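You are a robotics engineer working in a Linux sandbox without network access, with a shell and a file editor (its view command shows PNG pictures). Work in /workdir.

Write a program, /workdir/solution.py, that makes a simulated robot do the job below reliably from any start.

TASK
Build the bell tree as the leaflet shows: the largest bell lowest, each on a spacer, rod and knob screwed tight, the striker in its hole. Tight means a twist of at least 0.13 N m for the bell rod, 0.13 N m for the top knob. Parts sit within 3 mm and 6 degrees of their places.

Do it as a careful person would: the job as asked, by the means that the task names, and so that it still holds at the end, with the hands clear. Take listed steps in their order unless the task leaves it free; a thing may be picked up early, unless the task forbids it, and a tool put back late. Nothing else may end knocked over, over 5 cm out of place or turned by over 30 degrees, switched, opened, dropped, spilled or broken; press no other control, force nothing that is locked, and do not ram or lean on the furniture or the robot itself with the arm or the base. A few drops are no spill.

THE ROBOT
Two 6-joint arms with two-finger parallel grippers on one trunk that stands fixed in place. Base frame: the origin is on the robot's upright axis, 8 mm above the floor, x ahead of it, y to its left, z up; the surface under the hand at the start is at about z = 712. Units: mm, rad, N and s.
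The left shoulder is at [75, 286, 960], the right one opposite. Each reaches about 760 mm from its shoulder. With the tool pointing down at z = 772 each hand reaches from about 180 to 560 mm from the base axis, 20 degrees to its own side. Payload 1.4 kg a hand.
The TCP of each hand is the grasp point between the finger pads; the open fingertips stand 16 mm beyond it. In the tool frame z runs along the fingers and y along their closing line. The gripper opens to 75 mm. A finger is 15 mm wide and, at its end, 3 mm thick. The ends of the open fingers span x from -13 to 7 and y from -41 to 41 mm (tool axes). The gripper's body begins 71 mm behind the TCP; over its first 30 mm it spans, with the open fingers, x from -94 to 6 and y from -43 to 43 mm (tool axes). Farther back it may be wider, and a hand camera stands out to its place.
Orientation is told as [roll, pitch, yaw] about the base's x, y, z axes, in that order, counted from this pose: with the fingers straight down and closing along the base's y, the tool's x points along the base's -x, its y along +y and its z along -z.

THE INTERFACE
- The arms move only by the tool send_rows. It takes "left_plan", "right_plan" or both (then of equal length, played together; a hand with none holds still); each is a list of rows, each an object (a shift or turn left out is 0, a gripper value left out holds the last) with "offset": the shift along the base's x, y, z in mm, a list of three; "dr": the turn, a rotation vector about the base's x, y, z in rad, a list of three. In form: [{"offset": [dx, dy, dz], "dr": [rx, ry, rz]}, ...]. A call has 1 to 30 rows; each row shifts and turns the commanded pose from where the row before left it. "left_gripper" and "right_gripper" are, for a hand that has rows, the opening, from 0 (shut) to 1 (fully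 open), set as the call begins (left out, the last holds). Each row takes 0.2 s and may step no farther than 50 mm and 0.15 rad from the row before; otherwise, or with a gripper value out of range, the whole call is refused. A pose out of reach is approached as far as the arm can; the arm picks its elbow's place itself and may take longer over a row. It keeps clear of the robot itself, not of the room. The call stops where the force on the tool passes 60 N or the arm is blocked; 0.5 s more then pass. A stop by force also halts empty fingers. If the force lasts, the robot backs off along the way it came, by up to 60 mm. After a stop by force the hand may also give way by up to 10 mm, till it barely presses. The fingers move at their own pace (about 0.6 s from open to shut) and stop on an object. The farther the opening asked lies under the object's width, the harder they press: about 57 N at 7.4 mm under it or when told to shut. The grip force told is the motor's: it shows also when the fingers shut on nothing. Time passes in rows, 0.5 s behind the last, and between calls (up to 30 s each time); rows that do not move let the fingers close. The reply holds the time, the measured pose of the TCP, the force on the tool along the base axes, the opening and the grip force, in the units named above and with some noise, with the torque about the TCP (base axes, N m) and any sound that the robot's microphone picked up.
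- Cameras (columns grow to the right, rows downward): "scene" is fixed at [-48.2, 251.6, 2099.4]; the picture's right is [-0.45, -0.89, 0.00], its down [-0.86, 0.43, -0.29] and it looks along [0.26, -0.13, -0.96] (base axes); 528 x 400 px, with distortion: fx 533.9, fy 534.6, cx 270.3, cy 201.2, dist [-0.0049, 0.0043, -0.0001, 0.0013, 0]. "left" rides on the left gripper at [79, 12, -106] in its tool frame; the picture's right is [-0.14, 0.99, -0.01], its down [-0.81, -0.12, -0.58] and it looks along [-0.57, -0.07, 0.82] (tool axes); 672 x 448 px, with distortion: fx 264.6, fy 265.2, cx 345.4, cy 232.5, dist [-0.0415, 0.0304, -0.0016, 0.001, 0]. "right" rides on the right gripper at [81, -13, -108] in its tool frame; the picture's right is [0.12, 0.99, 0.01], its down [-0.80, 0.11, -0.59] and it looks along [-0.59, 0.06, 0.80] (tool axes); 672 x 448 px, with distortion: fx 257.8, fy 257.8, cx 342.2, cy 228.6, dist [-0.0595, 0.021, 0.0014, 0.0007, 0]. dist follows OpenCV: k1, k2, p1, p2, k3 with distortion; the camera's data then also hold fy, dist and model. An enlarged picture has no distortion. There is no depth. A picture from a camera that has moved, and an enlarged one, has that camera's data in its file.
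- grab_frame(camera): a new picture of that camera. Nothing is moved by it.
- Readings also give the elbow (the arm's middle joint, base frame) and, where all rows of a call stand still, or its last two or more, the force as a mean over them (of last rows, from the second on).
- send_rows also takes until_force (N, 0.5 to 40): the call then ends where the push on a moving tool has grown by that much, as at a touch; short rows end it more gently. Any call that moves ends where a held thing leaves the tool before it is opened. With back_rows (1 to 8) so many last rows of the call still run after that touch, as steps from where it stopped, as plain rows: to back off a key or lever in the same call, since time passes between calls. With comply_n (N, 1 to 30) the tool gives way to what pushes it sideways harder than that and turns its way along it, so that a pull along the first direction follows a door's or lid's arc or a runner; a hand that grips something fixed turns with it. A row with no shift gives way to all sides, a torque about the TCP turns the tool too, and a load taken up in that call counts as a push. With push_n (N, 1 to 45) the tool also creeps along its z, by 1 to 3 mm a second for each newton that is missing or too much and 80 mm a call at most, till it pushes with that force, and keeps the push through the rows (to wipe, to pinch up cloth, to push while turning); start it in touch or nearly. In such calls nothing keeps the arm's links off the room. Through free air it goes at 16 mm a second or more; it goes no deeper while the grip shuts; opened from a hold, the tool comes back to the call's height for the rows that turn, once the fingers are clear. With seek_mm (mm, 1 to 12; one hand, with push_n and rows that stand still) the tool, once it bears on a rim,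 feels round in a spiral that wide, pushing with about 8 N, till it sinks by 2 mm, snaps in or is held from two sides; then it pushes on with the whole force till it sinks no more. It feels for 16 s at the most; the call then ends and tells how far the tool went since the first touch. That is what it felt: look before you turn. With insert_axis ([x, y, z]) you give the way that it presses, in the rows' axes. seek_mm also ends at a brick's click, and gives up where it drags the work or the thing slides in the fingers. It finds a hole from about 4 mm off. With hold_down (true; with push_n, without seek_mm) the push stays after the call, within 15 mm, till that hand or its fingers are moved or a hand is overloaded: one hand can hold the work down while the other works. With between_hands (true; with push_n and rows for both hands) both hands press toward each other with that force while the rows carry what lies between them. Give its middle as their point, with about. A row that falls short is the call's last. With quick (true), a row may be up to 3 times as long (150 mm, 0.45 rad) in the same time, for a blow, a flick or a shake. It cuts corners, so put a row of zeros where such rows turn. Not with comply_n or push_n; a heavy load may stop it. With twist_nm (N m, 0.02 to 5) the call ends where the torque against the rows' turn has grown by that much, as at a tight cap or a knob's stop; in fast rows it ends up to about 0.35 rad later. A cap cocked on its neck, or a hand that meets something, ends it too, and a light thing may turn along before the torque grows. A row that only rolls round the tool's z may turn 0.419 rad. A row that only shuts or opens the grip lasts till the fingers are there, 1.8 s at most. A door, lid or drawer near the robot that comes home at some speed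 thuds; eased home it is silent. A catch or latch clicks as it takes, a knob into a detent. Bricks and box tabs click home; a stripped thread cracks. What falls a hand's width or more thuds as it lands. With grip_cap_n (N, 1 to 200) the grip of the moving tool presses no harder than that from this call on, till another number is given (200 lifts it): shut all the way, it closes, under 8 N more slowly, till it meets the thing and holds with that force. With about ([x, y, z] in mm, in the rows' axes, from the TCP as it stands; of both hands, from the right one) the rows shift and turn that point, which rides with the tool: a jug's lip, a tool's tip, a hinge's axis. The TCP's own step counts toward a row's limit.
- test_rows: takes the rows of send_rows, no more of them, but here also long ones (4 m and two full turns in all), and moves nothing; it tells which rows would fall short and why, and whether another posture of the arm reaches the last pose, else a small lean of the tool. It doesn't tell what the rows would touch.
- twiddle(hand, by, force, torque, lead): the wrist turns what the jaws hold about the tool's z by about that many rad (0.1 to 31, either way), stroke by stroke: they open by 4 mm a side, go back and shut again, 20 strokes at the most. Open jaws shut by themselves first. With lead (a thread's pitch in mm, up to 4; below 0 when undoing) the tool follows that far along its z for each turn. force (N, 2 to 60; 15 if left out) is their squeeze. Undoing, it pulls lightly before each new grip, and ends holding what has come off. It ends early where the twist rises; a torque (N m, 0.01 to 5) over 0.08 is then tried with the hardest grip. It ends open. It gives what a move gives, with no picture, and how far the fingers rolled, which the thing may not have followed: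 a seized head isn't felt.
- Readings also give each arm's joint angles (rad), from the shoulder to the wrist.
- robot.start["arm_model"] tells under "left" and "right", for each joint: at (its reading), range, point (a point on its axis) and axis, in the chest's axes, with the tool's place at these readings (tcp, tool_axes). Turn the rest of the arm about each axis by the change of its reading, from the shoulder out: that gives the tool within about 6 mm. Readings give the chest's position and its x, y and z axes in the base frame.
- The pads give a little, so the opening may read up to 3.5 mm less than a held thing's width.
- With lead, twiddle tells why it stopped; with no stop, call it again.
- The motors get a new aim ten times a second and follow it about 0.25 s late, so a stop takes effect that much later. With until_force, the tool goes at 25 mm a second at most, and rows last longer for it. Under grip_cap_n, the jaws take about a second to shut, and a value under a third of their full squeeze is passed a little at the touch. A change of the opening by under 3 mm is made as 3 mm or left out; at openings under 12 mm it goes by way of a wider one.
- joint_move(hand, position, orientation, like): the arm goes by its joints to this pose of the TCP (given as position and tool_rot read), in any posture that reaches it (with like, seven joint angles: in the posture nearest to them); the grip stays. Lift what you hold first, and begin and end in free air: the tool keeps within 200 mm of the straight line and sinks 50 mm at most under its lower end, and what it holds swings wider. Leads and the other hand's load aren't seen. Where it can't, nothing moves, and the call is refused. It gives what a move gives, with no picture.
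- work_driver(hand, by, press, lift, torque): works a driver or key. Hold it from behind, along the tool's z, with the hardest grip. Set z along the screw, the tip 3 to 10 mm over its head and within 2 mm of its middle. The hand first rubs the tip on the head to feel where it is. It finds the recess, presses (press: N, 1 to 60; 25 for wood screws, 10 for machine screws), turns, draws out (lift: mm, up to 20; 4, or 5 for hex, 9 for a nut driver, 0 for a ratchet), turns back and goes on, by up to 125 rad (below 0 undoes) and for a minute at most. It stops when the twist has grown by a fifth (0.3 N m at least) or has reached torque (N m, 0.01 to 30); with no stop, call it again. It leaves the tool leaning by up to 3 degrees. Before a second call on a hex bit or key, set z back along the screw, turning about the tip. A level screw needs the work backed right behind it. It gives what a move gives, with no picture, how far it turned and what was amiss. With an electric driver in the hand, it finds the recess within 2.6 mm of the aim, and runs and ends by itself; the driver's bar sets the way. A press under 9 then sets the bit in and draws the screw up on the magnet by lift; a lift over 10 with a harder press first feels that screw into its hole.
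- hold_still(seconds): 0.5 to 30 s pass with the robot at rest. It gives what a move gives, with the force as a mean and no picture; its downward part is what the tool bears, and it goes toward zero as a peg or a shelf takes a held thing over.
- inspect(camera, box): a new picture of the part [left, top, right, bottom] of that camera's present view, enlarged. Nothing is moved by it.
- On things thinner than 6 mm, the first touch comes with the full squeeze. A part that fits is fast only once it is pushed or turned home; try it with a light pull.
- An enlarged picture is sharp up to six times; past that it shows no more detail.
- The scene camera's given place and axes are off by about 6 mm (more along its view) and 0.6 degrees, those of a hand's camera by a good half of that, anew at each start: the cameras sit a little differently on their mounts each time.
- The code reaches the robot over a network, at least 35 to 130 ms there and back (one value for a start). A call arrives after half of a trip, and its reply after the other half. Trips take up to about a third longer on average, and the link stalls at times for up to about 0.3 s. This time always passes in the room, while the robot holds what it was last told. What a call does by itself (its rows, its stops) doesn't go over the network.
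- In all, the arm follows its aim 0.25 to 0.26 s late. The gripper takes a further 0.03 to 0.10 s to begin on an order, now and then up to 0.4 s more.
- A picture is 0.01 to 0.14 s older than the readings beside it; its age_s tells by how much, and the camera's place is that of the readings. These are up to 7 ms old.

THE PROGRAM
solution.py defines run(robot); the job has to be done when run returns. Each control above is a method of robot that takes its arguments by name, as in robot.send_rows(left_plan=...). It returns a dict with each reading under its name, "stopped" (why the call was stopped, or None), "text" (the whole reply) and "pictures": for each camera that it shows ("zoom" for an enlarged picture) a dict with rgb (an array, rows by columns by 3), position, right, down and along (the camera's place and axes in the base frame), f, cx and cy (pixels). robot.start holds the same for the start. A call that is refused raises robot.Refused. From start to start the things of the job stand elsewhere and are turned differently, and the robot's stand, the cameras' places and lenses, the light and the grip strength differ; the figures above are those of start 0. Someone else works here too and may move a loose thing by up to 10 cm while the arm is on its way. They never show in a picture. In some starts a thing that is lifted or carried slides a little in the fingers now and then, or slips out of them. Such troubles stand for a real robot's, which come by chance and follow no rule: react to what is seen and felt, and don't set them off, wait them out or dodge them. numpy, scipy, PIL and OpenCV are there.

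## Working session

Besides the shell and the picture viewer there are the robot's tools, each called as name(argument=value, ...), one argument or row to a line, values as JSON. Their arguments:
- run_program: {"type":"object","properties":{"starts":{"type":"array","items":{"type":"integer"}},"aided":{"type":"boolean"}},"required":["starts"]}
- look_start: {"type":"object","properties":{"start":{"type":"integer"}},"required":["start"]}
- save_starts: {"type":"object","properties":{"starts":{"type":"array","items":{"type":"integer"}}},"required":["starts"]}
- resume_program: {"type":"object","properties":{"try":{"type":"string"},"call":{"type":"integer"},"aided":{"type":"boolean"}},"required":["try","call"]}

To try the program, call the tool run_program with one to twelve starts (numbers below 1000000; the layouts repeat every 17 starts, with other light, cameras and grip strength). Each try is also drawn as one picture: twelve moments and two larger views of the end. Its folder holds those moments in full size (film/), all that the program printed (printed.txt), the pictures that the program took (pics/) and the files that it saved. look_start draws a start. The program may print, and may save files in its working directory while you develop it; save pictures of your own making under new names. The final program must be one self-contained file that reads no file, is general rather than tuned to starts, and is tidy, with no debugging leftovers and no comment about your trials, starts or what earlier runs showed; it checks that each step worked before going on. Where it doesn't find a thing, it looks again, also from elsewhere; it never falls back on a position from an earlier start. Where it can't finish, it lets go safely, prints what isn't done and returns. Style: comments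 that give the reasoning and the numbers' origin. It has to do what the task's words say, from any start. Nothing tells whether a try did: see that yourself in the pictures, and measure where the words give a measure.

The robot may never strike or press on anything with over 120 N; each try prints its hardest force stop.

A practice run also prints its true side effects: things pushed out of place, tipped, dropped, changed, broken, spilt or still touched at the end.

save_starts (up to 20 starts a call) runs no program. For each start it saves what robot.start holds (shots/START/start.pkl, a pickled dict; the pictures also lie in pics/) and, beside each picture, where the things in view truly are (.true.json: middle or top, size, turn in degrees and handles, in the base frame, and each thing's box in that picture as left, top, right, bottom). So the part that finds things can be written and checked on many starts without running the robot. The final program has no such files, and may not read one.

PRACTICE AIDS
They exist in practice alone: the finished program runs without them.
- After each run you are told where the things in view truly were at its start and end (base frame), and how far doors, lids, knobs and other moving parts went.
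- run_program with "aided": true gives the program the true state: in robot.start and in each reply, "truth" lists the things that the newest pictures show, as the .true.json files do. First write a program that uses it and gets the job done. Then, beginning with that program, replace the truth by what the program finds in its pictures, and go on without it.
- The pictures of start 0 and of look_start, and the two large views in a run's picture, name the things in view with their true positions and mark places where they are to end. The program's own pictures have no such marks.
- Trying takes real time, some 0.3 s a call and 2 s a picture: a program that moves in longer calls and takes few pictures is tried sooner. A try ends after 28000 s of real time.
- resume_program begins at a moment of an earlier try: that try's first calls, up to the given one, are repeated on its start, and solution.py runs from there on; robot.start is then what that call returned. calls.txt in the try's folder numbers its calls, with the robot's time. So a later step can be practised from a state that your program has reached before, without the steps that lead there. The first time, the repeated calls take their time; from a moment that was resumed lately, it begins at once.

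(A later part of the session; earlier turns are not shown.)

```bash
cd /workdir && cat src/d_shape.py
```

```text
# --------------------------------------------------------- the parts' shapes
# All parts are turned parts. Their outlines were measured in enlarged pictures; a whole set is some percent
# larger or smaller, and that scale is measured anew.

CRISP, THREAD, FLUTED = 0.05, 0.12, 0.4     # kinds of edge, by how far they stray from their circle
PLAIN, UNSEEN = 0.0, -1.0                   # a corner that shows only as an outline, and one that never shows


class Shape:
    """Rows of radius, height and kind of edge, running outward along the foot, up the side and in along the top."""

    RIM, STEP = 12.0, 0.1       # margin and cell of the table of distances

    def __init__(self, name, *outline):
        rows = np.array(outline, float)
        self.name, self.outline, self.roughness = name, rows[:, :2], rows[:, 2]
        self.radius, self.height = self.outline.max(0)
        mirrored = np.where(self.outline[:, :1] > 0, self.outline, self.outline - [self.RIM, 0])
        solid = np.zeros(np.int32((self.outline.max(0)[::-1] + 2 * self.RIM) / self.STEP), np.uint8)
        cv2.fillPoly(solid, [np.int32(np.round((mirrored + self.RIM) / self.STEP))], 1)
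        self.distances = self.STEP * (cv2.distanceTransform(1 - solid, cv2.DIST_L2, 5)
                                      - cv2.distanceTransform(solid, cv2.DIST_L2, 5))

    def distance(self, radius, height):
        row, column = (height + self.RIM) / self.STEP + 0.5, (radius + self.RIM) / self.STEP + 0.5
        i, j = np.clip(row, 0, len(self.distances) - 1), np.minimum(column, self.distances.shape[1] - 1)
        return self.distances[i.astype(int), j.astype(int)] + self.STEP * np.hypot(row - i, column - j)

    def edges(self, eye_radius, eye_height):
        """Rows of point, tangent and roughness for the creases and outlines seen from an eye on the x side."""
        step = np.roll(self.outline, -1, 0) - self.outline
        normal = unit(step)[:, ::-1] * [1, -1]
        sway = normal[:, 0] * eye_radius + 1e-9
        steady = np.sum(normal * ([0, eye_height] - self.outline), 1)     # a face shows where sway cos + steady > 0
        rows = []
        for k, ((r, h), rough) in enumerate(zip(self.outline, self.roughness)):
            if rough == UNSEEN:
                continue
            around = np.linspace(0, 2 * np.pi, int(18 * np.sqrt(r)), endpoint=False)
            below, above = (sway[i] * np.cos(around) + steady[i] > 0 for i in (k - 1, k))
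            rows += [(r * np.cos(a), r * np.sin(a), h, -np.sin(a), np.cos(a), 0, max(rough, CRISP))
                     for a in around[(below | above) if rough else (below != above)]]
            if abs(steady[k]) < abs(sway[k]) and r + step[k, 0] / 2 > 0:
                count = int(np.ceil(norm(step[k]) / 1.5))
                rough = max(CRISP, min(rough, np.roll(self.roughness, -1)[k]))
                for a in np.array([-1, 1]) * np.arccos(-steady[k] / sway[k]):
                    spread = np.array([[np.cos(a), np.sin(a), 0], UP])
                    rows += [(*(self.outline[k] + share * step[k]) @ spread, *unit(step[k]) @ spread, rough)
                             for share in (np.arange(count) + 0.5) / count]
        return np.array(rows)


def bell_shape(colour, r):
    """Skirt with a coloured band, shoulder, flat top with a coloured ring, chamfered bore."""
    return Shape(colour + " bell", (r - 2, 0, CRISP), (r, 0, CRISP), (r + 0.1, 2.8, CRISP), (r + 0.1, 8.85, CRISP),
                 (r - 2, 13.8, PLAIN), (10.96, 19, CRISP), (8.43, 19, CRISP), (5.62, 19, CRISP), (4.63, 17.8, CRISP),
                 (4.63, 15.7, CRISP), (5.62, 14.5, CRISP), (10, 14.5, PLAIN), (r - 2, 8.5, PLAIN))


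BELLS = [bell_shape(colour, 29 - 2 * k) for k, colour in enumerate("red orange yellow green teal blue purple".split())]
SPACER = Shape("spacer", (4.52, 1.03, CRISP), (5.5, 0, CRISP), (7.8, 0, CRISP), (7.8, 19.35, CRISP), (5.5, 19.35, CRISP),
               (4.52, 18.32, CRISP))
KNOB = Shape("knob", (0, 14, PLAIN), (4.2, 14, PLAIN), (4.2, 1.2, CRISP), (5.4, 0, CRISP), (12.8, 0, FLUTED),
             (12.8, 19.3, FLUTED), (11.04, 22, CRISP), (0, 22, PLAIN))
ROD = Shape("rod", (0, 0, PLAIN), (12.8, 0, FLUTED), (12.8, 19.3, FLUTED), (11.04, 22, CRISP), (3.98, 22, CRISP),
            (3.98, 191, CRISP), (3.93, 199.7, THREAD), (2.97, 201.5, CRISP), (0, 201.5, PLAIN))
STUD = Shape("stud", (0, 0, PLAIN), (3.97, 0, THREAD), (3.97, 8.7, THREAD), (2.97, 10.5, CRISP), (0, 10.5, PLAIN))
STRIKER = Shape("striker", (0, 0, PLAIN), (2.95, 0, CRISP), (2.95, 85, CRISP), (6, 85, CRISP), (7, 86, CRISP),
                (7, 137, CRISP), (5, 140, CRISP), (0, 140, PLAIN))
HOLDER = Shape("striker's holder", (4.5, 0, PLAIN), (12.8, 0, THREAD), (12.8, 21.8, THREAD), (4.5, 21.8, THREAD))
# The wood around the striker's hole, drawn as a flat plate of which only the inner rim shows.
HOLE = Shape("striker's hole", (3.9, 0, UNSEEN), (9, 0, UNSEEN), (9, 1, UNSEEN), (3.9, 1, CRISP))


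class Thing:
    """A shape somewhere: the middle of its foot and its axis."""

    def __init__(self, shape, foot, axis, scale):
        self.shape, self.foot, self.axis, self.scale = shape, np.array(foot, float), unit(axis), scale
        self.match = 0.0        # the share of its edges that its last pictures showed
        self.doubt = None       # the covariance of the place found in them

    @property
    def radius(self):
        return self.scale * self.shape.radius

    @property
    def height(self):
        return self.scale * self.shape.height

    @property
    def width(self):
        """Its diameter where it is gripped: the rod's shaft, the striker's handle."""
        return 2 * self.scale * {ROD: 4.0, STRIKER: 7.0}.get(self.shape, self.shape.radius)

    @property
    def middle(self):
        return self.foot + self.height / 2 * self.axis

    @property
    def top(self):
        return self.foot + self.height * self.axis

    @property
    def lying(self):
        return abs(self.axis[2]) < 0.6

    @property
    def upward(self):
        """The way off the face on which it rests."""
        return UP if self.lying else np.sign(self.axis[2]) * self.axis

    def at(self, level):
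        return self.foot + level * self.axis

    def upright(self, foot):
        return Thing(self.shape, foot, UP, self.scale)

    def lowest(self, direction):
        along = self.axis @ direction
        return self.foot @ direction + self.scale * (self.shape.outline @ [-np.sqrt(max(1 - along ** 2, 0)), along]).min()

    def carried(self, frame):
        return Thing(self.shape, apply(frame, self.foot), frame[:3, :3] @ self.axis, self.scale)

    def distance(self, points):
        offset = (points - self.foot) / self.scale
        height = offset @ self.axis
        radius = np.sqrt(np.maximum(np.einsum("...i,...i", offset, offset) - height * height, 0))
        return self.scale * self.shape.distance(radius, height)

    def edges(self, view, others=()):
        """Points on the edges that a picture should show, with their normals in the picture and their roughness."""
        eye = (view.place - self.foot) / self.scale
        across = unit(np.cross(self.axis, eye) + 1e-9)
        axes = np.array([np.cross(across, self.axis), across, self.axis])
        rows = self.shape.edges(*(axes @ eye)[::2])
        points, tangents = self.foot + self.scale * rows[:, :3] @ axes, rows[:, 3:6] @ axes
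        pixels = view.project(points)
        normals = unit(view.project(points + 0.1 * tangents) - pixels)[:, ::-1] * [1, -1]
        toward, far = unit(view.place - points)[:, None], norm(view.place - points)[:, None]
        sight = points[:, None] + toward * np.geomspace(0.5, 70, 60)[:, None]
        shown = view.inside(pixels, 4) & (self.distance(sight).min(1) > -0.16)
        for other in others:
            if getattr(other, "hand", None) != view.hand:
                shown &= other.distance(sight).min(1) > 0.6
        near_hand = view.place - toward * np.minimum(np.arange(40, 170, 2.5), far - 2)[..., None]
        shown &= ~within_gripper((near_hand - view.tool[:3, 3]) @ view.tool[:3, :3], view.opening).any(1)
        return points[shown], normals[shown], rows[shown, 6]


def within_gripper(points, opening):
    """Whether points in tool axes lie in a finger, with a little to spare, or in the gripper's body."""
    x, y, z = points[..., 0], np.abs(points[..., 1]) - opening / 2, points[..., 2]
    levels, backs, thicknesses = np.array(FINGER_SECTIONS[::-1], float).T
    flank = (x < FINGER_FRONT + 1) & (x > np.interp(z, levels, backs) - 1) & (z < levels[-1] + 1)
    return flank & (((y > -0.2) & (y < np.interp(z, levels, thicknesses) + 1.5)) | (z < -56))


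# ------------------------------------------------ fitting shapes to pictures

DIRECTIONS = 12


@functools.lru_cache(6)
def edge_map(view, factor):
    """For each of some directions, how surely an edge runs there, in a picture reduced by this factor."""
    small = cv2.GaussianBlur(cv2.resize(view.tones, None, fx=factor, fy=factor, interpolation=cv2.INTER_AREA),
                             (0, 0), 0.6)
    gx, gy = (cv2.Scharr(small, cv2.CV_32F, *order, scale=1 / 32) for order in ((1, 0), (0, 1)))
    cos2, sin2 = np.mean(gx * gx - gy * gy, 2), np.mean(2 * gx * gy, 2)
    power = np.hypot(cos2, sin2) + 1e-9
    ridge = (power / cv2.dilate(power, np.ones((3, 3)))) * power / (power + 12 * np.median(power) + 1)
    layers = [ridge * np.maximum((cos2 * np.cos(a) + sin2 * np.sin(a)) / power, 0) ** 5
              for a in 2 * np.pi * np.arange(DIRECTIONS) / DIRECTIONS]
    return np.array([cv2.GaussianBlur(cv2.dilate(np.float32(layer), np.ones((3, 3))), (0, 0), 0.7) for layer in layers])


def search(guesses, views, middle, reach, rise, others=(), grain=0.5):
    """Shift each guess by up to reach sideways and rise up or down to where its edges suit best. Best first.
    With one picture the shifts go across the line of sight only."""
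    step = max(1.5 * grain, reach / 16)
    shifts = np.stack(np.meshgrid(*[step * np.arange(-(span // step), span // step + 1)
                                    for span in (reach, reach, rise * (len(views) > 1))]), -1).reshape(-1, 3)
    if len(views) == 1:
        shifts = shifts @ turn_onto(views[0].place - middle, UP)
    slack = np.ones((2 * int(step / grain / 2 + 0.3) + 1,) * 2)
    maps = []
    for view in views:
        factor = np.clip(np.round(56 / (grain * view.pixels_per_mm(middle))), 4, 56) / 56
        layers = edge_map(view, factor)
        moves = np.int32(np.round(factor * (view.project(middle + shifts) - view.project(middle))))
        window = np.abs(moves).max()
        maps.append((factor, np.pad(layers, [(0, 0)] + [(window, window + 1)] * 2), 2 * window + 1, moves + window))
    found = []
    for guess in guesses:
        total, count = np.zeros(len(shifts)), 30       # the 30 keep a guess with few edges from winning by chance
        for view, (factor, layers, size, moves) in zip(views, maps):
            points, normals, _ = guess.edges(view, others)
            pixels = np.int32((view.project(points) + 0.5) * factor)
            direction = np.int32(np.round(np.arctan2(normals[:, 1], normals[:, 0]) / np.pi * DIRECTIONS)) % DIRECTIONS
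            score = np.zeros((size, size), np.float32)
            for (u, v), d in zip(pixels, direction):
                score += layers[d, v:v + size, u:u + size]
            total += (0.3 * score + 0.7 * cv2.dilate(score, slack))[moves[:, 1], moves[:, 0]]
            count += len(points)
        found.append(guess.carried(pose(place=shifts[total.argmax()])))
        found[-1].match = total.max() / count
    return sorted(found, key=lambda thing: -thing.match)


def edge_offsets(view, pixels, normals, reach):
    """For each pixel, how far along its normal the nearest clear edge lies, and how clear it is (0 to 1)."""
    span = int(np.ceil(2 * reach.max())) + 3
    along = np.arange(-span, span + 1)
    lines = pixels[:, None] + along[:, None] * normals[:, None]
    aside = 1.5 * normals[:, None, ::-1] * [1, -1]
    tones = np.array([sample(view.tones, lines + k * aside) for k in (-2, -1, 0, 1, 2)])
    slope = norm(ndimage.gaussian_filter1d(tones.mean(0), 1.1, axis=1, order=1, mode="nearest"))
    askew = norm(ndimage.gaussian_filter1d(tones[3:].mean(0) - tones[:2].mean(0), 1.1, axis=1)) / 4.5
    before, here, after = slope[:, :-2], slope[:, 1:-1], slope[:, 2:]
    clear = (here >= before) * (here > after) * here ** 4 / (here ** 4 + view.noise ** 4 + (2 * askew[:, 1:-1]) ** 4)
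    rows = np.arange(len(pixels))
    best = (clear * here ** 0.3 * np.exp(-0.5 * (along[1:-1] / reach[:, None]) ** 2)).argmax(1)
    before, here, after = before[rows, best], here[rows, best], after[rows, best]
    fine = np.clip(0.5 * (after - before) / (2 * here - before - after + 1e-6), -0.5, 0.5)
    return along[1:-1][best] + fine, clear[rows, best]


VIEW_SCATTER = 0.7      # mm by which a picture may be off against the next, after the calibration


def refine(thing, views, expected, spreads, others=(), pivot=None):
    """Fit a thing's edges to the pictures. spreads tell how far it may be from `expected`: sideways and in
    height (both at the pivot, a height along its axis), in tilt and in scale."""
    pivot = thing.height / 2 if pivot is None else pivot
    scatter = VIEW_SCATTER if len(views) > 1 else 1e-3
    spreads = np.r_[np.array(spreads, float)[[0, 0, 1, 2, 2, 2, 3]], [scatter] * 2 * len(views)]
    drifts, centre = np.zeros((len(views), 2)), thing.foot + pivot * thing.axis
    for k, view in enumerate(views if len(views) > 1 else ()):
        alone = centre + search([thing], [view], centre, 3, 0, others)[0].foot - thing.foot
        drifts[k] = (view.project(alone) - view.project(centre)) / view.pixels_per_mm(centre)
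    for slack in (0.8, 0.6, 0.4, 0.25, 0.15, 0.1, 0.05):
        centre = thing.foot + pivot * thing.axis
        state = np.r_[centre - expected.foot - pivot * expected.axis, np.cross(expected.axis, thing.axis),
                      thing.scale / expected.scale - 1, drifts.ravel()]
        matrix, pull, hits = np.diag(spreads ** -2.0), -state / spreads ** 2, [np.zeros(10)]
        for k, view in enumerate(views):
            points, normals, rough = thing.edges(view, others)
            if len(points) < 8:
                continue
            pixels, size = view.project(points), view.pixels_per_mm(points)
            tolerance = (slack + 1.5 * rough) * size + 0.6
            miss, clear = edge_offsets(view, pixels + drifts[k] * size[:, None], normals, tolerance)
            by_shift = np.stack([np.sum((view.project(points + 0.01 * e) - pixels) * normals, 1) / 0.01
                                 for e in np.eye(3)], 1)
            slopes = np.zeros((len(points), len(state)))
            slopes[:, :7] = np.column_stack([by_shift, np.cross(points - centre, by_shift),
                                             np.sum((points - centre) * by_shift, 1)])
            slopes[:, 7 + 2 * k:9 + 2 * k] = normals * size[:, None]
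            hits.append(clear / (1 + (miss / tolerance) ** 4))
            # Neighbouring points share their errors: a picture counts as 40 measurements at the most.
            weight = hits[-1] * min(0.3, 40 / len(points)) / (rough * size + 0.25) ** 2
            matrix += slopes.T @ (weight[:, None] * slopes)
            pull += slopes.T @ (weight * miss)
        step = np.linalg.solve(matrix, pull)
        axis, growth = turn(step[3:6]) @ thing.axis, 1 + step[6]
        thing = Thing(thing.shape, centre + step[:3] - pivot * growth * axis, axis, thing.scale * growth)
        thing.match, thing.doubt = np.concatenate(hits).mean(), inverse(matrix)[:3, :3]
        drifts += step[7:].reshape(-1, 2)
    return thing


GOOD_MATCH = 0.55


def ring_of_axes(slope, count):
    around = 2 * np.pi * np.arange(count) / count
    return list(np.column_stack([np.sin(slope) * np.cos(around), np.sin(slope) * np.sin(around), [np.cos(slope)] * count]))


def other_ways_to_lie(shape):
    """A bell leans on the mat's edge or lies on its back; the rest lie on their sides or stand on their heads."""
    if shape in BELLS:
        return ring_of_axes(0.2, 7) + ring_of_axes(0.4, 13) + ring_of_axes(0.6, 18) + [-UP] + ring_of_axes(2.88, 8)
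    if shape is SPACER:
        return ring_of_axes(np.pi / 2, 32)[:16]
    return ring_of_axes(np.pi / 2, 32) + [-UP] if shape is KNOB else []


def identify(middle, radius, views, shapes, scale, scale_spread, others=()):
    """The shape and pose that suit the close-ups of a lump best, if any does."""
    if not views:
        return None
    # The black knob and the pale holder are much alike in their edges.
    light = np.mean([np.percentile(sample(view.rgb, view.project(middle + box_corners(*[range(-8, 9, 4)] * 3))[None]), 75)
                     / np.percentile(view.rgb, 40) for view in views])
    shapes = [shape for shape in shapes if radius - 7 < shape.radius < radius + 14
              and shape is not (KNOB if light > 0.9 else HOLDER)]
    best = None
    for axes in (lambda shape: [UP], other_ways_to_lie):
        guesses = [Thing(shape, middle - 10 * axis, axis, scale) for shape in shapes for axis in axes(shape)]
        for guess in search(guesses, views, middle, 15, 20, others)[:4]:
            thing = refine(guess, views, guess, (5, 5, 0.2, scale_spread), others, pivot=10)
            if best is None or thing.match > best.match:
                best = thing
        if best is not None and best.match > 0.75:
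            break
    return best if best is not None and best.match > GOOD_MATCH else None


def best_fit(thing, views, reach, lean, pivot, others=()):
    """Search around a thing's expected pose, then refine the most promising finds. It may be off by up to reach
    at the pivot (a height on its axis), and by about `lean` in its direction."""
    centre = thing.at(pivot)
    # Directions are tried in steps that move its ends by about a millimetre.
    step = max(1.2 / max(thing.height / 2, thing.radius), lean / 2.5)
    axes = [UP] + [axis for k in range(1, int(1.5 * lean / step) + 1) for axis in ring_of_axes(k * step, 6 * k)]
    axes = np.array(axes) @ turn_onto(UP, thing.axis).T
    depths = [0] if len(views) > 1 else [0, -3, 3]      # one picture tells the depth only by size
    guesses = [Thing(thing.shape, centre + depth * unit(centre - views[0].place) - pivot * axis, axis, thing.scale)
               for axis in axes for depth in depths]
    spread = max(2, reach / 4)
    fits = [refine(guess, views, thing, (spread, spread, lean, 1e-4), others, pivot)
            for guess in search(guesses, views, centre, reach, min(reach, 6), others)[:2]]
    return max(fits, key=lambda fit: fit.match)
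```

```bash
cd /workdir && cat src/e_survey.py src/g_find.py
```

```text
# ----------------------------------------------------------------- obstacles

class Slab:
    """A block: the pose of its top's middle (y along its length), its half sizes and its depth under the top."""

    def __init__(self, frame, half, depth=100.0):
        self.frame, self.half, self.depth = frame, np.array(half, float), depth

    @classmethod
    def spanning(cls, xs, ys, zs):
        return cls(pose(place=(np.mean(xs), np.mean(ys), zs[1])), (np.ptp(xs) / 2, np.ptp(ys) / 2), np.ptp(zs))

    @property
    def top(self):
        return self.frame[2, 3]

    def local(self, points):
        return (points - self.frame[:3, 3]) @ self.frame[:3, :3]

    def beyond(self, points):
        """How far points lie outside the rectangle, seen from above (below 0 within it)."""
        return (np.abs(self.local(points)[..., :2]) - self.half).max(-1)

    def distance(self, points):
        x, y, z = np.moveaxis(np.abs(self.local(points) + UP * self.depth / 2) - np.r_[self.half, self.depth / 2], -1, 0)
        outside = np.sqrt(np.maximum(x, 0) ** 2 + np.maximum(y, 0) ** 2 + np.maximum(z, 0) ** 2)
        return outside + np.minimum(np.maximum(np.maximum(x, y), z), 0)


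class Room:
    """All that the arms have to keep off."""

    NEAR = 70.0     # distances beyond this are of no interest

    def __init__(self):
        self.beam = Slab.spanning((-100, 160), (-425, 425), (812, 893))     # the robot's own, under its shoulders
        # Until the table has been looked at, the arms stay above all that may stand there and well within the walls.
        self.unknown = [Slab.spanning((380, 900), (-900, 900), (0, 965)), Slab.spanning((0, 900), (-900, 900), (0, 860))]
        self.walls = [Slab.spanning((-500, 900), ys, (0, 2000)) for ys in ((-900, -485), (620, 900))]
        self.table = self.mat = self.base = self.battens = self.leaflet = None
        self.things = []

    def distance(self, points, ignore=()):
        gaps = np.full(len(points), self.NEAR)
        for slab in (self.beam, self.table, self.mat, self.base, self.battens, self.leaflet, *self.walls, *self.unknown):
            if slab is not None:
                gaps = np.minimum(gaps, slab.distance(points))
        things = [thing for thing in self.things if thing not in ignore]
        for thing, apart in zip(things, cdist(np.reshape([thing.middle for thing in things], (-1, 3)), points)):
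            near = np.nonzero(apart < np.hypot(thing.radius, thing.height / 2) + gaps)[0]
            if len(near):
                gaps[near] = np.minimum(gaps[near], thing.distance(points[near]))
        return gaps


# ------------------------------------------------------- survey of the table
# Each picture is sorted by colour into mat, table and things. A spot holds a thing if nearly all the pictures that
# show it agree, which drops the leaflet's drawings, the floor and the arms.

TABLE_HEIGHT, MAT_THICKNESS = 712.0, 14.0


def colour_masks(views):
    """For each picture of one camera, masks of the green mat and of what is neither mat nor table."""
    logs = [np.log(cv2.GaussianBlur(view.rgb.astype(np.float32), (0, 0), 0.8) + 8) for view in views]
    upper = np.vstack([log[:len(log) // 2:4, ::4].reshape(-1, 3) for log in logs])     # the half that looks down
    upper = upper[upper.max(1) < np.log(258)]
    white = np.median(upper[upper.sum(1) > np.percentile(upper.sum(1), 85)] @ (np.eye(3) - 1 / 3), axis=0)
    mat_green = np.percentile((upper - white) @ [-1, 1, 0], 82)
    masks = []
    for log in logs:
        greenish, yellowish, light = (log - white) @ [-1, 1, 0], (log - white) @ [0.5, 0.5, -1], log.mean(2)
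        ground = cv2.medianBlur((40 * light).astype(np.uint8), 91) / 40
        coloured = (greenish < -0.13) | (greenish > 2 * mat_green + 0.05) | (yellowish > 0.27) | (yellowish < -0.17)
        mat = ~coloured & (greenish > 0.55 * mat_green)
        masks.append((mat, coloured | (light < ground - np.where(mat, 0.75, 0.3))))
    return masks


def agreement(views, masks, area, cell):
    """A grid of points on a slab's top, and for each the share of the pictures whose mask covers it."""
    # The projection is smooth: it is worked out for every eighth cell and interpolated between them.
    axes = [8 * cell * np.arange(-count, count + 1) for count in np.ceil(area.half / (8 * cell))]
    points = apply(area.frame, np.stack(np.meshgrid(*axes, [0], indexing="ij"), -1)[:, :, 0])

    def fine(values):
        return cv2.resize(values.astype(np.float32), None, fx=8, fy=8)[4:-4, 4:-4]

    votes = 0
    for view, mask in zip(views, masks):
        free = ~gripper_mask(view, 2)
        free[[0, -1]] = free[:, [0, -1]] = False
        steepness = unit(view.place - points)[..., 2] ** 3      # flat views show a thing's neighbours over it
        votes += sample(np.float32(np.dstack([mask & free, free])), fine(view.project(points))) * fine(steepness)[..., None]
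    return fine(points).astype(float), votes[..., 0] / np.maximum(votes[..., 1], 0.6)


def mat_slab(views, masks, heights):
    """The largest green patch, at the height where the pictures agree best on its outline."""
    found = []
    for z in heights:
        points, share = agreement(views, masks, Slab.spanning((100, 750), (-550, 650), (0, z)), 3)
        patch = cv2.morphologyEx(np.uint8(share > 0.5), cv2.MORPH_OPEN, np.ones((7, 7)))
        for outline in cv2.findContours(patch, cv2.RETR_EXTERNAL, cv2.CHAIN_APPROX_NONE)[0]:
            column, row = outline[:, 0].T
            if len(row) > 400:
                found.append((np.hypot(*np.gradient(share))[row, column].mean(), z, points[row, column, :2]))
    if not found:
        raise Trouble("the mat is not in the pictures")
    _, z, outline = max(found, key=lambda item: item[0])
    middle, size, degrees = cv2.minAreaRect(np.float32(outline))
    yaw = (np.radians(degrees + 90 * (size[0] > size[1])) + np.pi / 2) % np.pi - np.pi / 2
    return Slab(pose(turn(UP * yaw), (*middle, z)), np.sort(size) / 2)


def base_middle(views, masks, mat):
    """The wooden base is by far the largest thing on the mat, and lies square to it."""
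    points, share = agreement(views, masks, Slab(shifted(mat.frame, 12 * UP), mat.half), 2)
    cover = cv2.GaussianBlur(cv2.blur(share, (85, 53)), (0, 0), 3)
    return points.reshape(-1, 3)[cover.argmax()]


def lumps(views, masks, room):
    """Middles and rough radii of what lies on the mat and on the table around it."""
    found = []
    for height in (8, 8 - MAT_THICKNESS):
        points, share = agreement(views, masks, Slab(shifted(room.mat.frame, height * UP), room.mat.half + 190), 2)
        local = room.leaflet.local(points)
        allowed = (local[..., 2] > 5) | (np.abs(local[..., 1]) > room.leaflet.half[1] - 25)
        allowed &= (room.table.beyond(points) < 0) & (room.battens.beyond(points) > 0)
        solid = ndimage.binary_closing(allowed & (cv2.GaussianBlur(share, (0, 0), 0.7) > 0.58), iterations=2)
        depth = 2 * cv2.distanceTransform(np.uint8(allowed & ndimage.binary_fill_holes(solid)), cv2.DIST_L2, 5)
        smooth = cv2.GaussianBlur(depth, (0, 0), 1.2)
        peaks = (smooth > 2.8) & (smooth == cv2.dilate(smooth, np.ones((5, 5))))
        peaks &= np.sign(height) * room.mat.beyond(points) < 12
        found += zip(points[peaks], depth[peaks])
    kept = []
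    for middle, radius in sorted(found, key=lambda lump: -lump[1]):
        if all(norm((middle - other)[:2]) > size + 8 for other, size in kept):
            kept.append((middle, radius))
    return kept


def leaflet_slab(points, mat):
    """The leaflet leans behind the mat. Nearly all the spots of the calibration are on its print."""
    points = points[(points[:, 2] > mat.top + 15) & (np.abs(mat.local(points)[:, 0] - 300) < 200)]
    on_it = norm(points - np.median(points, axis=0)) < 250
    for tolerance in (40, 20, 10, 5, 5):
        middle = points[on_it].mean(0)
        normal = np.linalg.svd(points[on_it] - middle, full_matrices=False)[2][2]
        on_it = (np.abs((points - middle) @ normal) < tolerance) & (norm(points - middle) < 350)
    normal *= -np.sign(normal[0])
    along = unit(np.cross(normal, UP))
    axes = np.column_stack([np.cross(along, normal), along, normal])
    local = (points[on_it] - middle) @ axes
    return Slab(pose(axes, middle + axes @ ((local.min(0) + local.max(0)) / 2 * [1, 1, 0])), np.ptp(local, axis=0)[:2] / 2 + 40)


# ---------------------------------------------------------- finding the parts

# Poses of the left hand (x, y, z, then yaw, tilt and roll in degrees; mirrored for the right one) from which the
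# whole table is seen, and in which every joint takes angles far enough apart to tell its error from the others'.
SURVEY_POSES = [(290, 480, 1010, -60, -10, 5), (300, 400, 1010, -40, -10, 20), (340, 330, 1010, -50, -5, 5),
                (240, 220, 1060, -70, 25, 10), (250, 160, 1010, -70, -5, 20), (450, -20, 1010, -20, 35, 20),
                (300, -50, 1010, -10, 35, -25), (400, -80, 1060, 40, -10, -25), (240, 20, 1010, 60, -10, -20),
                (350, 190, 1010, 60, -10, -15), (320, 210, 1060, 80, 0, -15), (450, 210, 1010, 10, 40, -20),
                (290, 270, 1010, 40, -5, -10), (280, 330, 1060, 40, 10, -10), (300, 360, 1010, 80, 0, -10),
                (290, 450, 1010, 10, 15, -15), (400, 380, 1010, -15, 5, -5)]
LOOSE_SHAPES = BELLS + [SPACER, KNOB, ROD, HOLDER]
BASE_HALF, BASE_HEIGHT = np.array([50.0, 85.0]), 24.0
BATTENS = BASE_HALF + 11        # the base is wedged between four low battens


def calibrate_on_parts(models, leeway, things, close_ups, on_mat):
    """Second stage, from the close-ups: each part is at one place, and those that stand on the mat are upright
    and on one level. This levels the whole picture of the table. Gives the parts' scale and the mat's height."""
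    scale = np.median([thing.scale for thing in things if thing.shape in BELLS])
    rows = []
    for k, (thing, views) in enumerate(zip(things, close_ups)):
        sized = Thing(thing.shape, thing.foot, thing.axis, scale)
        for view in views:
            seen = refine(search([sized], [view], sized.foot, 5, 0)[0], [view], sized, (20, 20, 0.2, 1e-4), pivot=10)
            if seen.match > GOOD_MATCH and thing.shape in (SPACER, *BELLS):
                seen = seen.carried(inverse(view.frame))
                rows.append((k, HANDS.index(view.hand), view.joints, view.play, seen.middle, seen.axis, seen.height))
    index, side, joints, play, middles, axes, heights = map(np.array, zip(*rows))
    before, level = np.r_[models["left"].errors, models["right"].errors], np.array(on_mat)[index]

    def errors(state):
        return (before + leeway @ state[:len(before)]).reshape(2, -1)

    def misses(state):
        frames = np.zeros((len(index), 4, 4))
        for k, (hand, own) in enumerate(zip(HANDS, errors(state))):
            frames[side == k] = models[hand].true_pose(joints[side == k], play[side == k], own) @ models[hand].mount(own)
        reach = (frames[:, :3, :3] @ middles[..., None])[..., 0] * (1 + state[-2] / 100)
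        off = frames[:, :3, 3] + reach - state[len(before):-2].reshape(-1, 3)[index]
        off -= 0.6 * unit(reach) * np.sum(off * unit(reach), 1, keepdims=True)      # the depth is known less well
        lean = (frames[:, :3, :3] @ axes[..., None])[level, :2, 0]
        feet = state[len(before) + 2:-2:3][index] - heights / 2
        return np.r_[state[:len(before)] / 4, off.ravel() / 0.5, lean.ravel() / 0.01, (feet[level] - state[-1]) / 0.5]

    first = np.r_[0 * before, np.ravel([thing.middle for thing in things]), 0, TABLE_HEIGHT + MAT_THICKNESS]
    state = least_squares(misses, least_squares(misses, first, max_nfev=4).x, loss="cauchy", f_scale=2, max_nfev=12).x
    for hand, own in zip(HANDS, errors(state)):
        models[hand].errors = own
    return scale * (1 + state[-2] / 100), state[-1]


class Workshop:
    """Both arms, and what they know of the table."""

    def __init__(self, robot):
        self.room = Room()
        self.arms = [Arm(robot, hand, self.room) for hand in HANDS]
        self.arms[0].other, self.arms[1].other = self.arms[::-1]
        self.models = {arm.hand: arm.model for arm in self.arms}
        self.scale = 0.96

    def park(self, arm):
        if norm((arm.joints - arm.model.read_joints(arm.rest)) * JOINT_LEVER) > 25:
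            arm.travel(arm.rest)

    def use(self, arm):
        self.park(arm.other)
        return arm

    def arms_by_nearness(self, point):
        return sorted(self.arms, key=lambda arm: norm(point - ARM_FOOT[arm.hand]))

    def find_fingertips(self, arm):
        """Measure where the camera sits against the fingertips; a wide and a narrow opening give the depth."""
        for yaw, tilt in ((0.6, 0.4), (0.9, 0.6), (0.2, 0.7), (0.4, 0.2)):
            arm.travel(pose(tool_rotation(yaw * arm.side, tilt), (310, 360 * arm.side, 1040)))
            sightings = []
            for opening in (FULL_OPENING, 19):
                arm.set_opening(opening)
                for side in (-1, 1):
                    tip = finger_end(side, arm.opening)
                    sightings.append((tip, find_finger_end(arm.zoom(apply(arm.tool, tip), 5), side)))
            if all(sight is not None for _, sight in sightings) and arm.model.fit_mount(sightings) < 0.6:
                return
            arm.model.mount_shift = np.zeros(3)
        raise Trouble(f"the {arm.hand} camera does not show its fingertips clearly")

    def overview(self):
        """Pictures of the whole table from both hands, with their masks of mat and things."""
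        views, masks = [], []
        for arm in self.arms:
            self.use(arm).set_opening(2)       # shut fingers hide the least
            own = []
            for x, y, z, yaw, tilt, roll in SURVEY_POSES:
                tool = pose(tool_rotation(*np.radians([arm.side * yaw, tilt, arm.side * roll])), (x, arm.side * y, z))
                joints, room = arm.reachable(tool)
                if room > 0 and arm.clearance(joints)[0] > FREE_WAY:
                    arm.travel(tool)
                    own.append(arm.picture())
            views += own
            masks += colour_masks(own)
        return views, *zip(*masks)

    def place_furniture(self, views, mat_masks, thing_masks, points, heights):
        room = self.room
        room.mat = mat_slab(views, mat_masks, heights)
        room.leaflet = leaflet_slab(points, room.mat)
        # The table begins some 60 mm before the mat; walls stand 220 mm or more beyond its ends.
        room.table = Slab(room.mat.frame @ pose(place=(150, 0, -MAT_THICKNESS)), room.mat.half + [205, 200])
        room.walls = [Slab(room.mat.frame @ pose(place=(0, side * (room.mat.half[1] + 390), 1000)), (900, 200), 1500)
                      for side in (-1, 1)]
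        room.battens = Slab(pose(room.mat.frame[:3, :3], base_middle(views, thing_masks, room.mat)), self.scale * BATTENS)

    def first_survey(self):
        """Calibrate the arms, and find the furniture and the parts."""
        room = self.room
        for arm in self.arms:
            x, y, z = arm.tool[:3, 3]
            arm.line(pose(tool_rotation(0, 0.3), (min(x, 350), y, max(z, 1010))), step=30)
        for arm in sorted(self.arms, key=lambda arm: -arm.side * arm.tool[1, 3]):
            self.find_fingertips(arm)
        views, *masks = self.overview()
        points, leeway = calibrate(self.models, views)
        self.place_furniture(views, *masks, points, TABLE_HEIGHT + np.arange(-15, 50, 5))
        spots = self.mark_unknown(lumps(views, masks[1], room))
        close_ups = self.close_ups(spots)
        things = [identify(*spot, seen, LOOSE_SHAPES, self.scale, 0.03) for spot, seen in zip(spots, close_ups)]
        sure = [k for k, thing in enumerate(things) if thing is not None]
        on_mat = [things[k].axis[2] > 0.996 and room.mat.beyond(things[k].foot) < -5 for k in sure]
        if sum(on_mat) < 4 or not any(things[k].shape in BELLS for k in sure):
            raise Trouble("too few parts are recognised on the mat")
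        before = np.array([view.frame for view in views])
        self.scale, height = calibrate_on_parts(self.models, leeway, [things[k] for k in sure],
                                                [close_ups[k] for k in sure], on_mat)
        for view in itertools.chain(views, *close_ups):
            self.models[view.hand].correct(view)
        change = np.mean([view.frame for view in views] @ inverse(before), axis=0)
        self.place_furniture(views, *masks, apply(change, points), [height])
        self.take_stock([(apply(change, middle), radius) for middle, radius in spots], close_ups)
        self.find_base()

    def survey_again(self, fixed):
        """Forget the loose things that are gone from their places, and name the lumps that are new."""
        room = self.room
        views, _, masks = self.overview()
        spots = lumps(views, masks, room)

        def explains(thing, middle):
            return norm((np.linspace(thing.at(10), thing.at(thing.height - 10), 20) - middle)[:, :2]).min() < 9

        room.things = [thing for thing in room.things if thing in fixed or any(explains(thing, middle) for middle, _ in spots)]
        spots = [spot for spot in spots if not any(explains(thing, spot[0]) for thing in room.things)]
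        self.take_stock(spots, self.close_ups(self.mark_unknown(spots)))

    def mark_unknown(self, spots):
        """Any small lump may be the foot of the rod, 200 mm tall, till it has been looked at."""
        self.room.unknown = [Slab(pose(place=middle + 205 * UP), (20, 20), 300) for middle, radius in spots if radius < 19]
        return spots

    def take_stock(self, spots, close_ups):
        """Name the lumps. What is no part of the set stays an obstacle."""
        room, unknown = self.room, []
        for (middle, radius), views in zip(spots, close_ups):
            thing = identify(middle, radius, views, LOOSE_SHAPES, self.scale, 1e-4, self.hiders(middle))
            if thing is None:
                unknown.append(Slab(pose(place=middle + 10 * UP), (radius, radius)))
            elif all(norm(thing.middle - other.middle) > 10 for other in room.things):
                room.things.append(thing)
                if thing.shape is HOLDER:
                    room.things.append(Thing(STRIKER, [*thing.foot[:2], room.mat.top], UP, self.scale))
        room.unknown = [slab for slab in unknown if all(slab.distance(thing.middle) > thing.radius for thing in room.things)]

    def find_base(self):
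        """The stud sits 10 mm left of the base's middle, the striker's hole 65 mm right of it."""
        room = self.room
        top = np.r_[room.battens.frame[:2, 3], room.mat.top + self.scale * BASE_HEIGHT]
        room.base = Slab(pose(room.mat.frame[:3, :3], top), self.scale * BASE_HALF + 2)
        self.stud, self.hole = (Thing(shape, apply(room.base.frame, self.scale * np.array(place)), UP, self.scale)
                                for shape, place in ((STUD, (0, 10, 0)), (HOLE, (0, -65, -1))))
        for thing in (self.stud, self.hole):
            if not any(self.locate(thing, self.close_ups([(thing.middle, 10)])[0], 14, 0.002, 0) for _ in range(3)):
                raise Trouble(f"the {thing.shape.name} is not to be seen on the base")
        room.things.append(self.stud)

    def hiders(self, middle, thing=None):
        """What may hide the edges of a thing at this spot. The mat and the base are taken a little low."""
        found = [Slab(shifted(slab.frame, -3 * UP), slab.half) for slab in (self.room.mat, self.room.base)
                 if slab and slab.beyond(middle) > 0]
        if thing is not None:
            found += [other for other in self.room.things if other is not thing and other.distance(middle) < 120]
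            found += [arm for arm in self.arms if norm(middle - arm.tool[:3, 3]) < 120]
        return found

    def fit(self, thing, views, reach, lean, pivot=10, more=()):
        return best_fit(thing, views, reach, lean, pivot, self.hiders(thing.at(pivot), thing) + list(more))

    def locate(self, thing, views, reach, lean, pivot=10):
        """Correct a known thing's pose from pictures; tells whether it is there."""
        found = self.fit(thing, views, reach, lean, pivot) if views else None
        if found is None or found.match < GOOD_MATCH:
            return False
        thing.foot, thing.axis, thing.match = found.foot, found.axis, found.match
        return True

    def close_ups(self, spots, count=2, slopes=(0.1, 0.7), arm=None):
        """For each spot (middle and radius), enlarged pictures from different sides."""
        views = [[] for _ in spots]
        nearest = [arm or self.arms_by_nearness(middle)[0] for middle, _ in spots]

        def new_side(k, toward):
            return np.all([angle(toward, view.place - spots[k][0]) > 0.5 for view in views[k]], axis=0)

        for k in sorted(range(len(spots)), key=lambda k: spots[k][0][1]):
            arm = self.use(nearest[k])
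            for _ in range(count - len(views[k])):
                tool = arm.viewpoint(spots[k][0], slopes, (200, 340), functools.partial(new_side, k))
                if tool is None:
                    tool = arm.viewpoint(spots[k][0], (0, 1.2), (160, 450), functools.partial(new_side, k))
                if tool is None:
                    break
                arm.travel(tool)
                for j, (middle, radius) in enumerate(spots):
                    toward = arm.outlook().place - middle
                    if j == k or (nearest[j] is arm and len(views[j]) < count and norm(toward) < 380 and new_side(j, toward)
                                  and slopes[0] < angle(toward, UP) < slopes[1] and arm.sees(middle, radius + 8)):
                        views[j].append(arm.zoom(middle, radius + 15))
        return views
```

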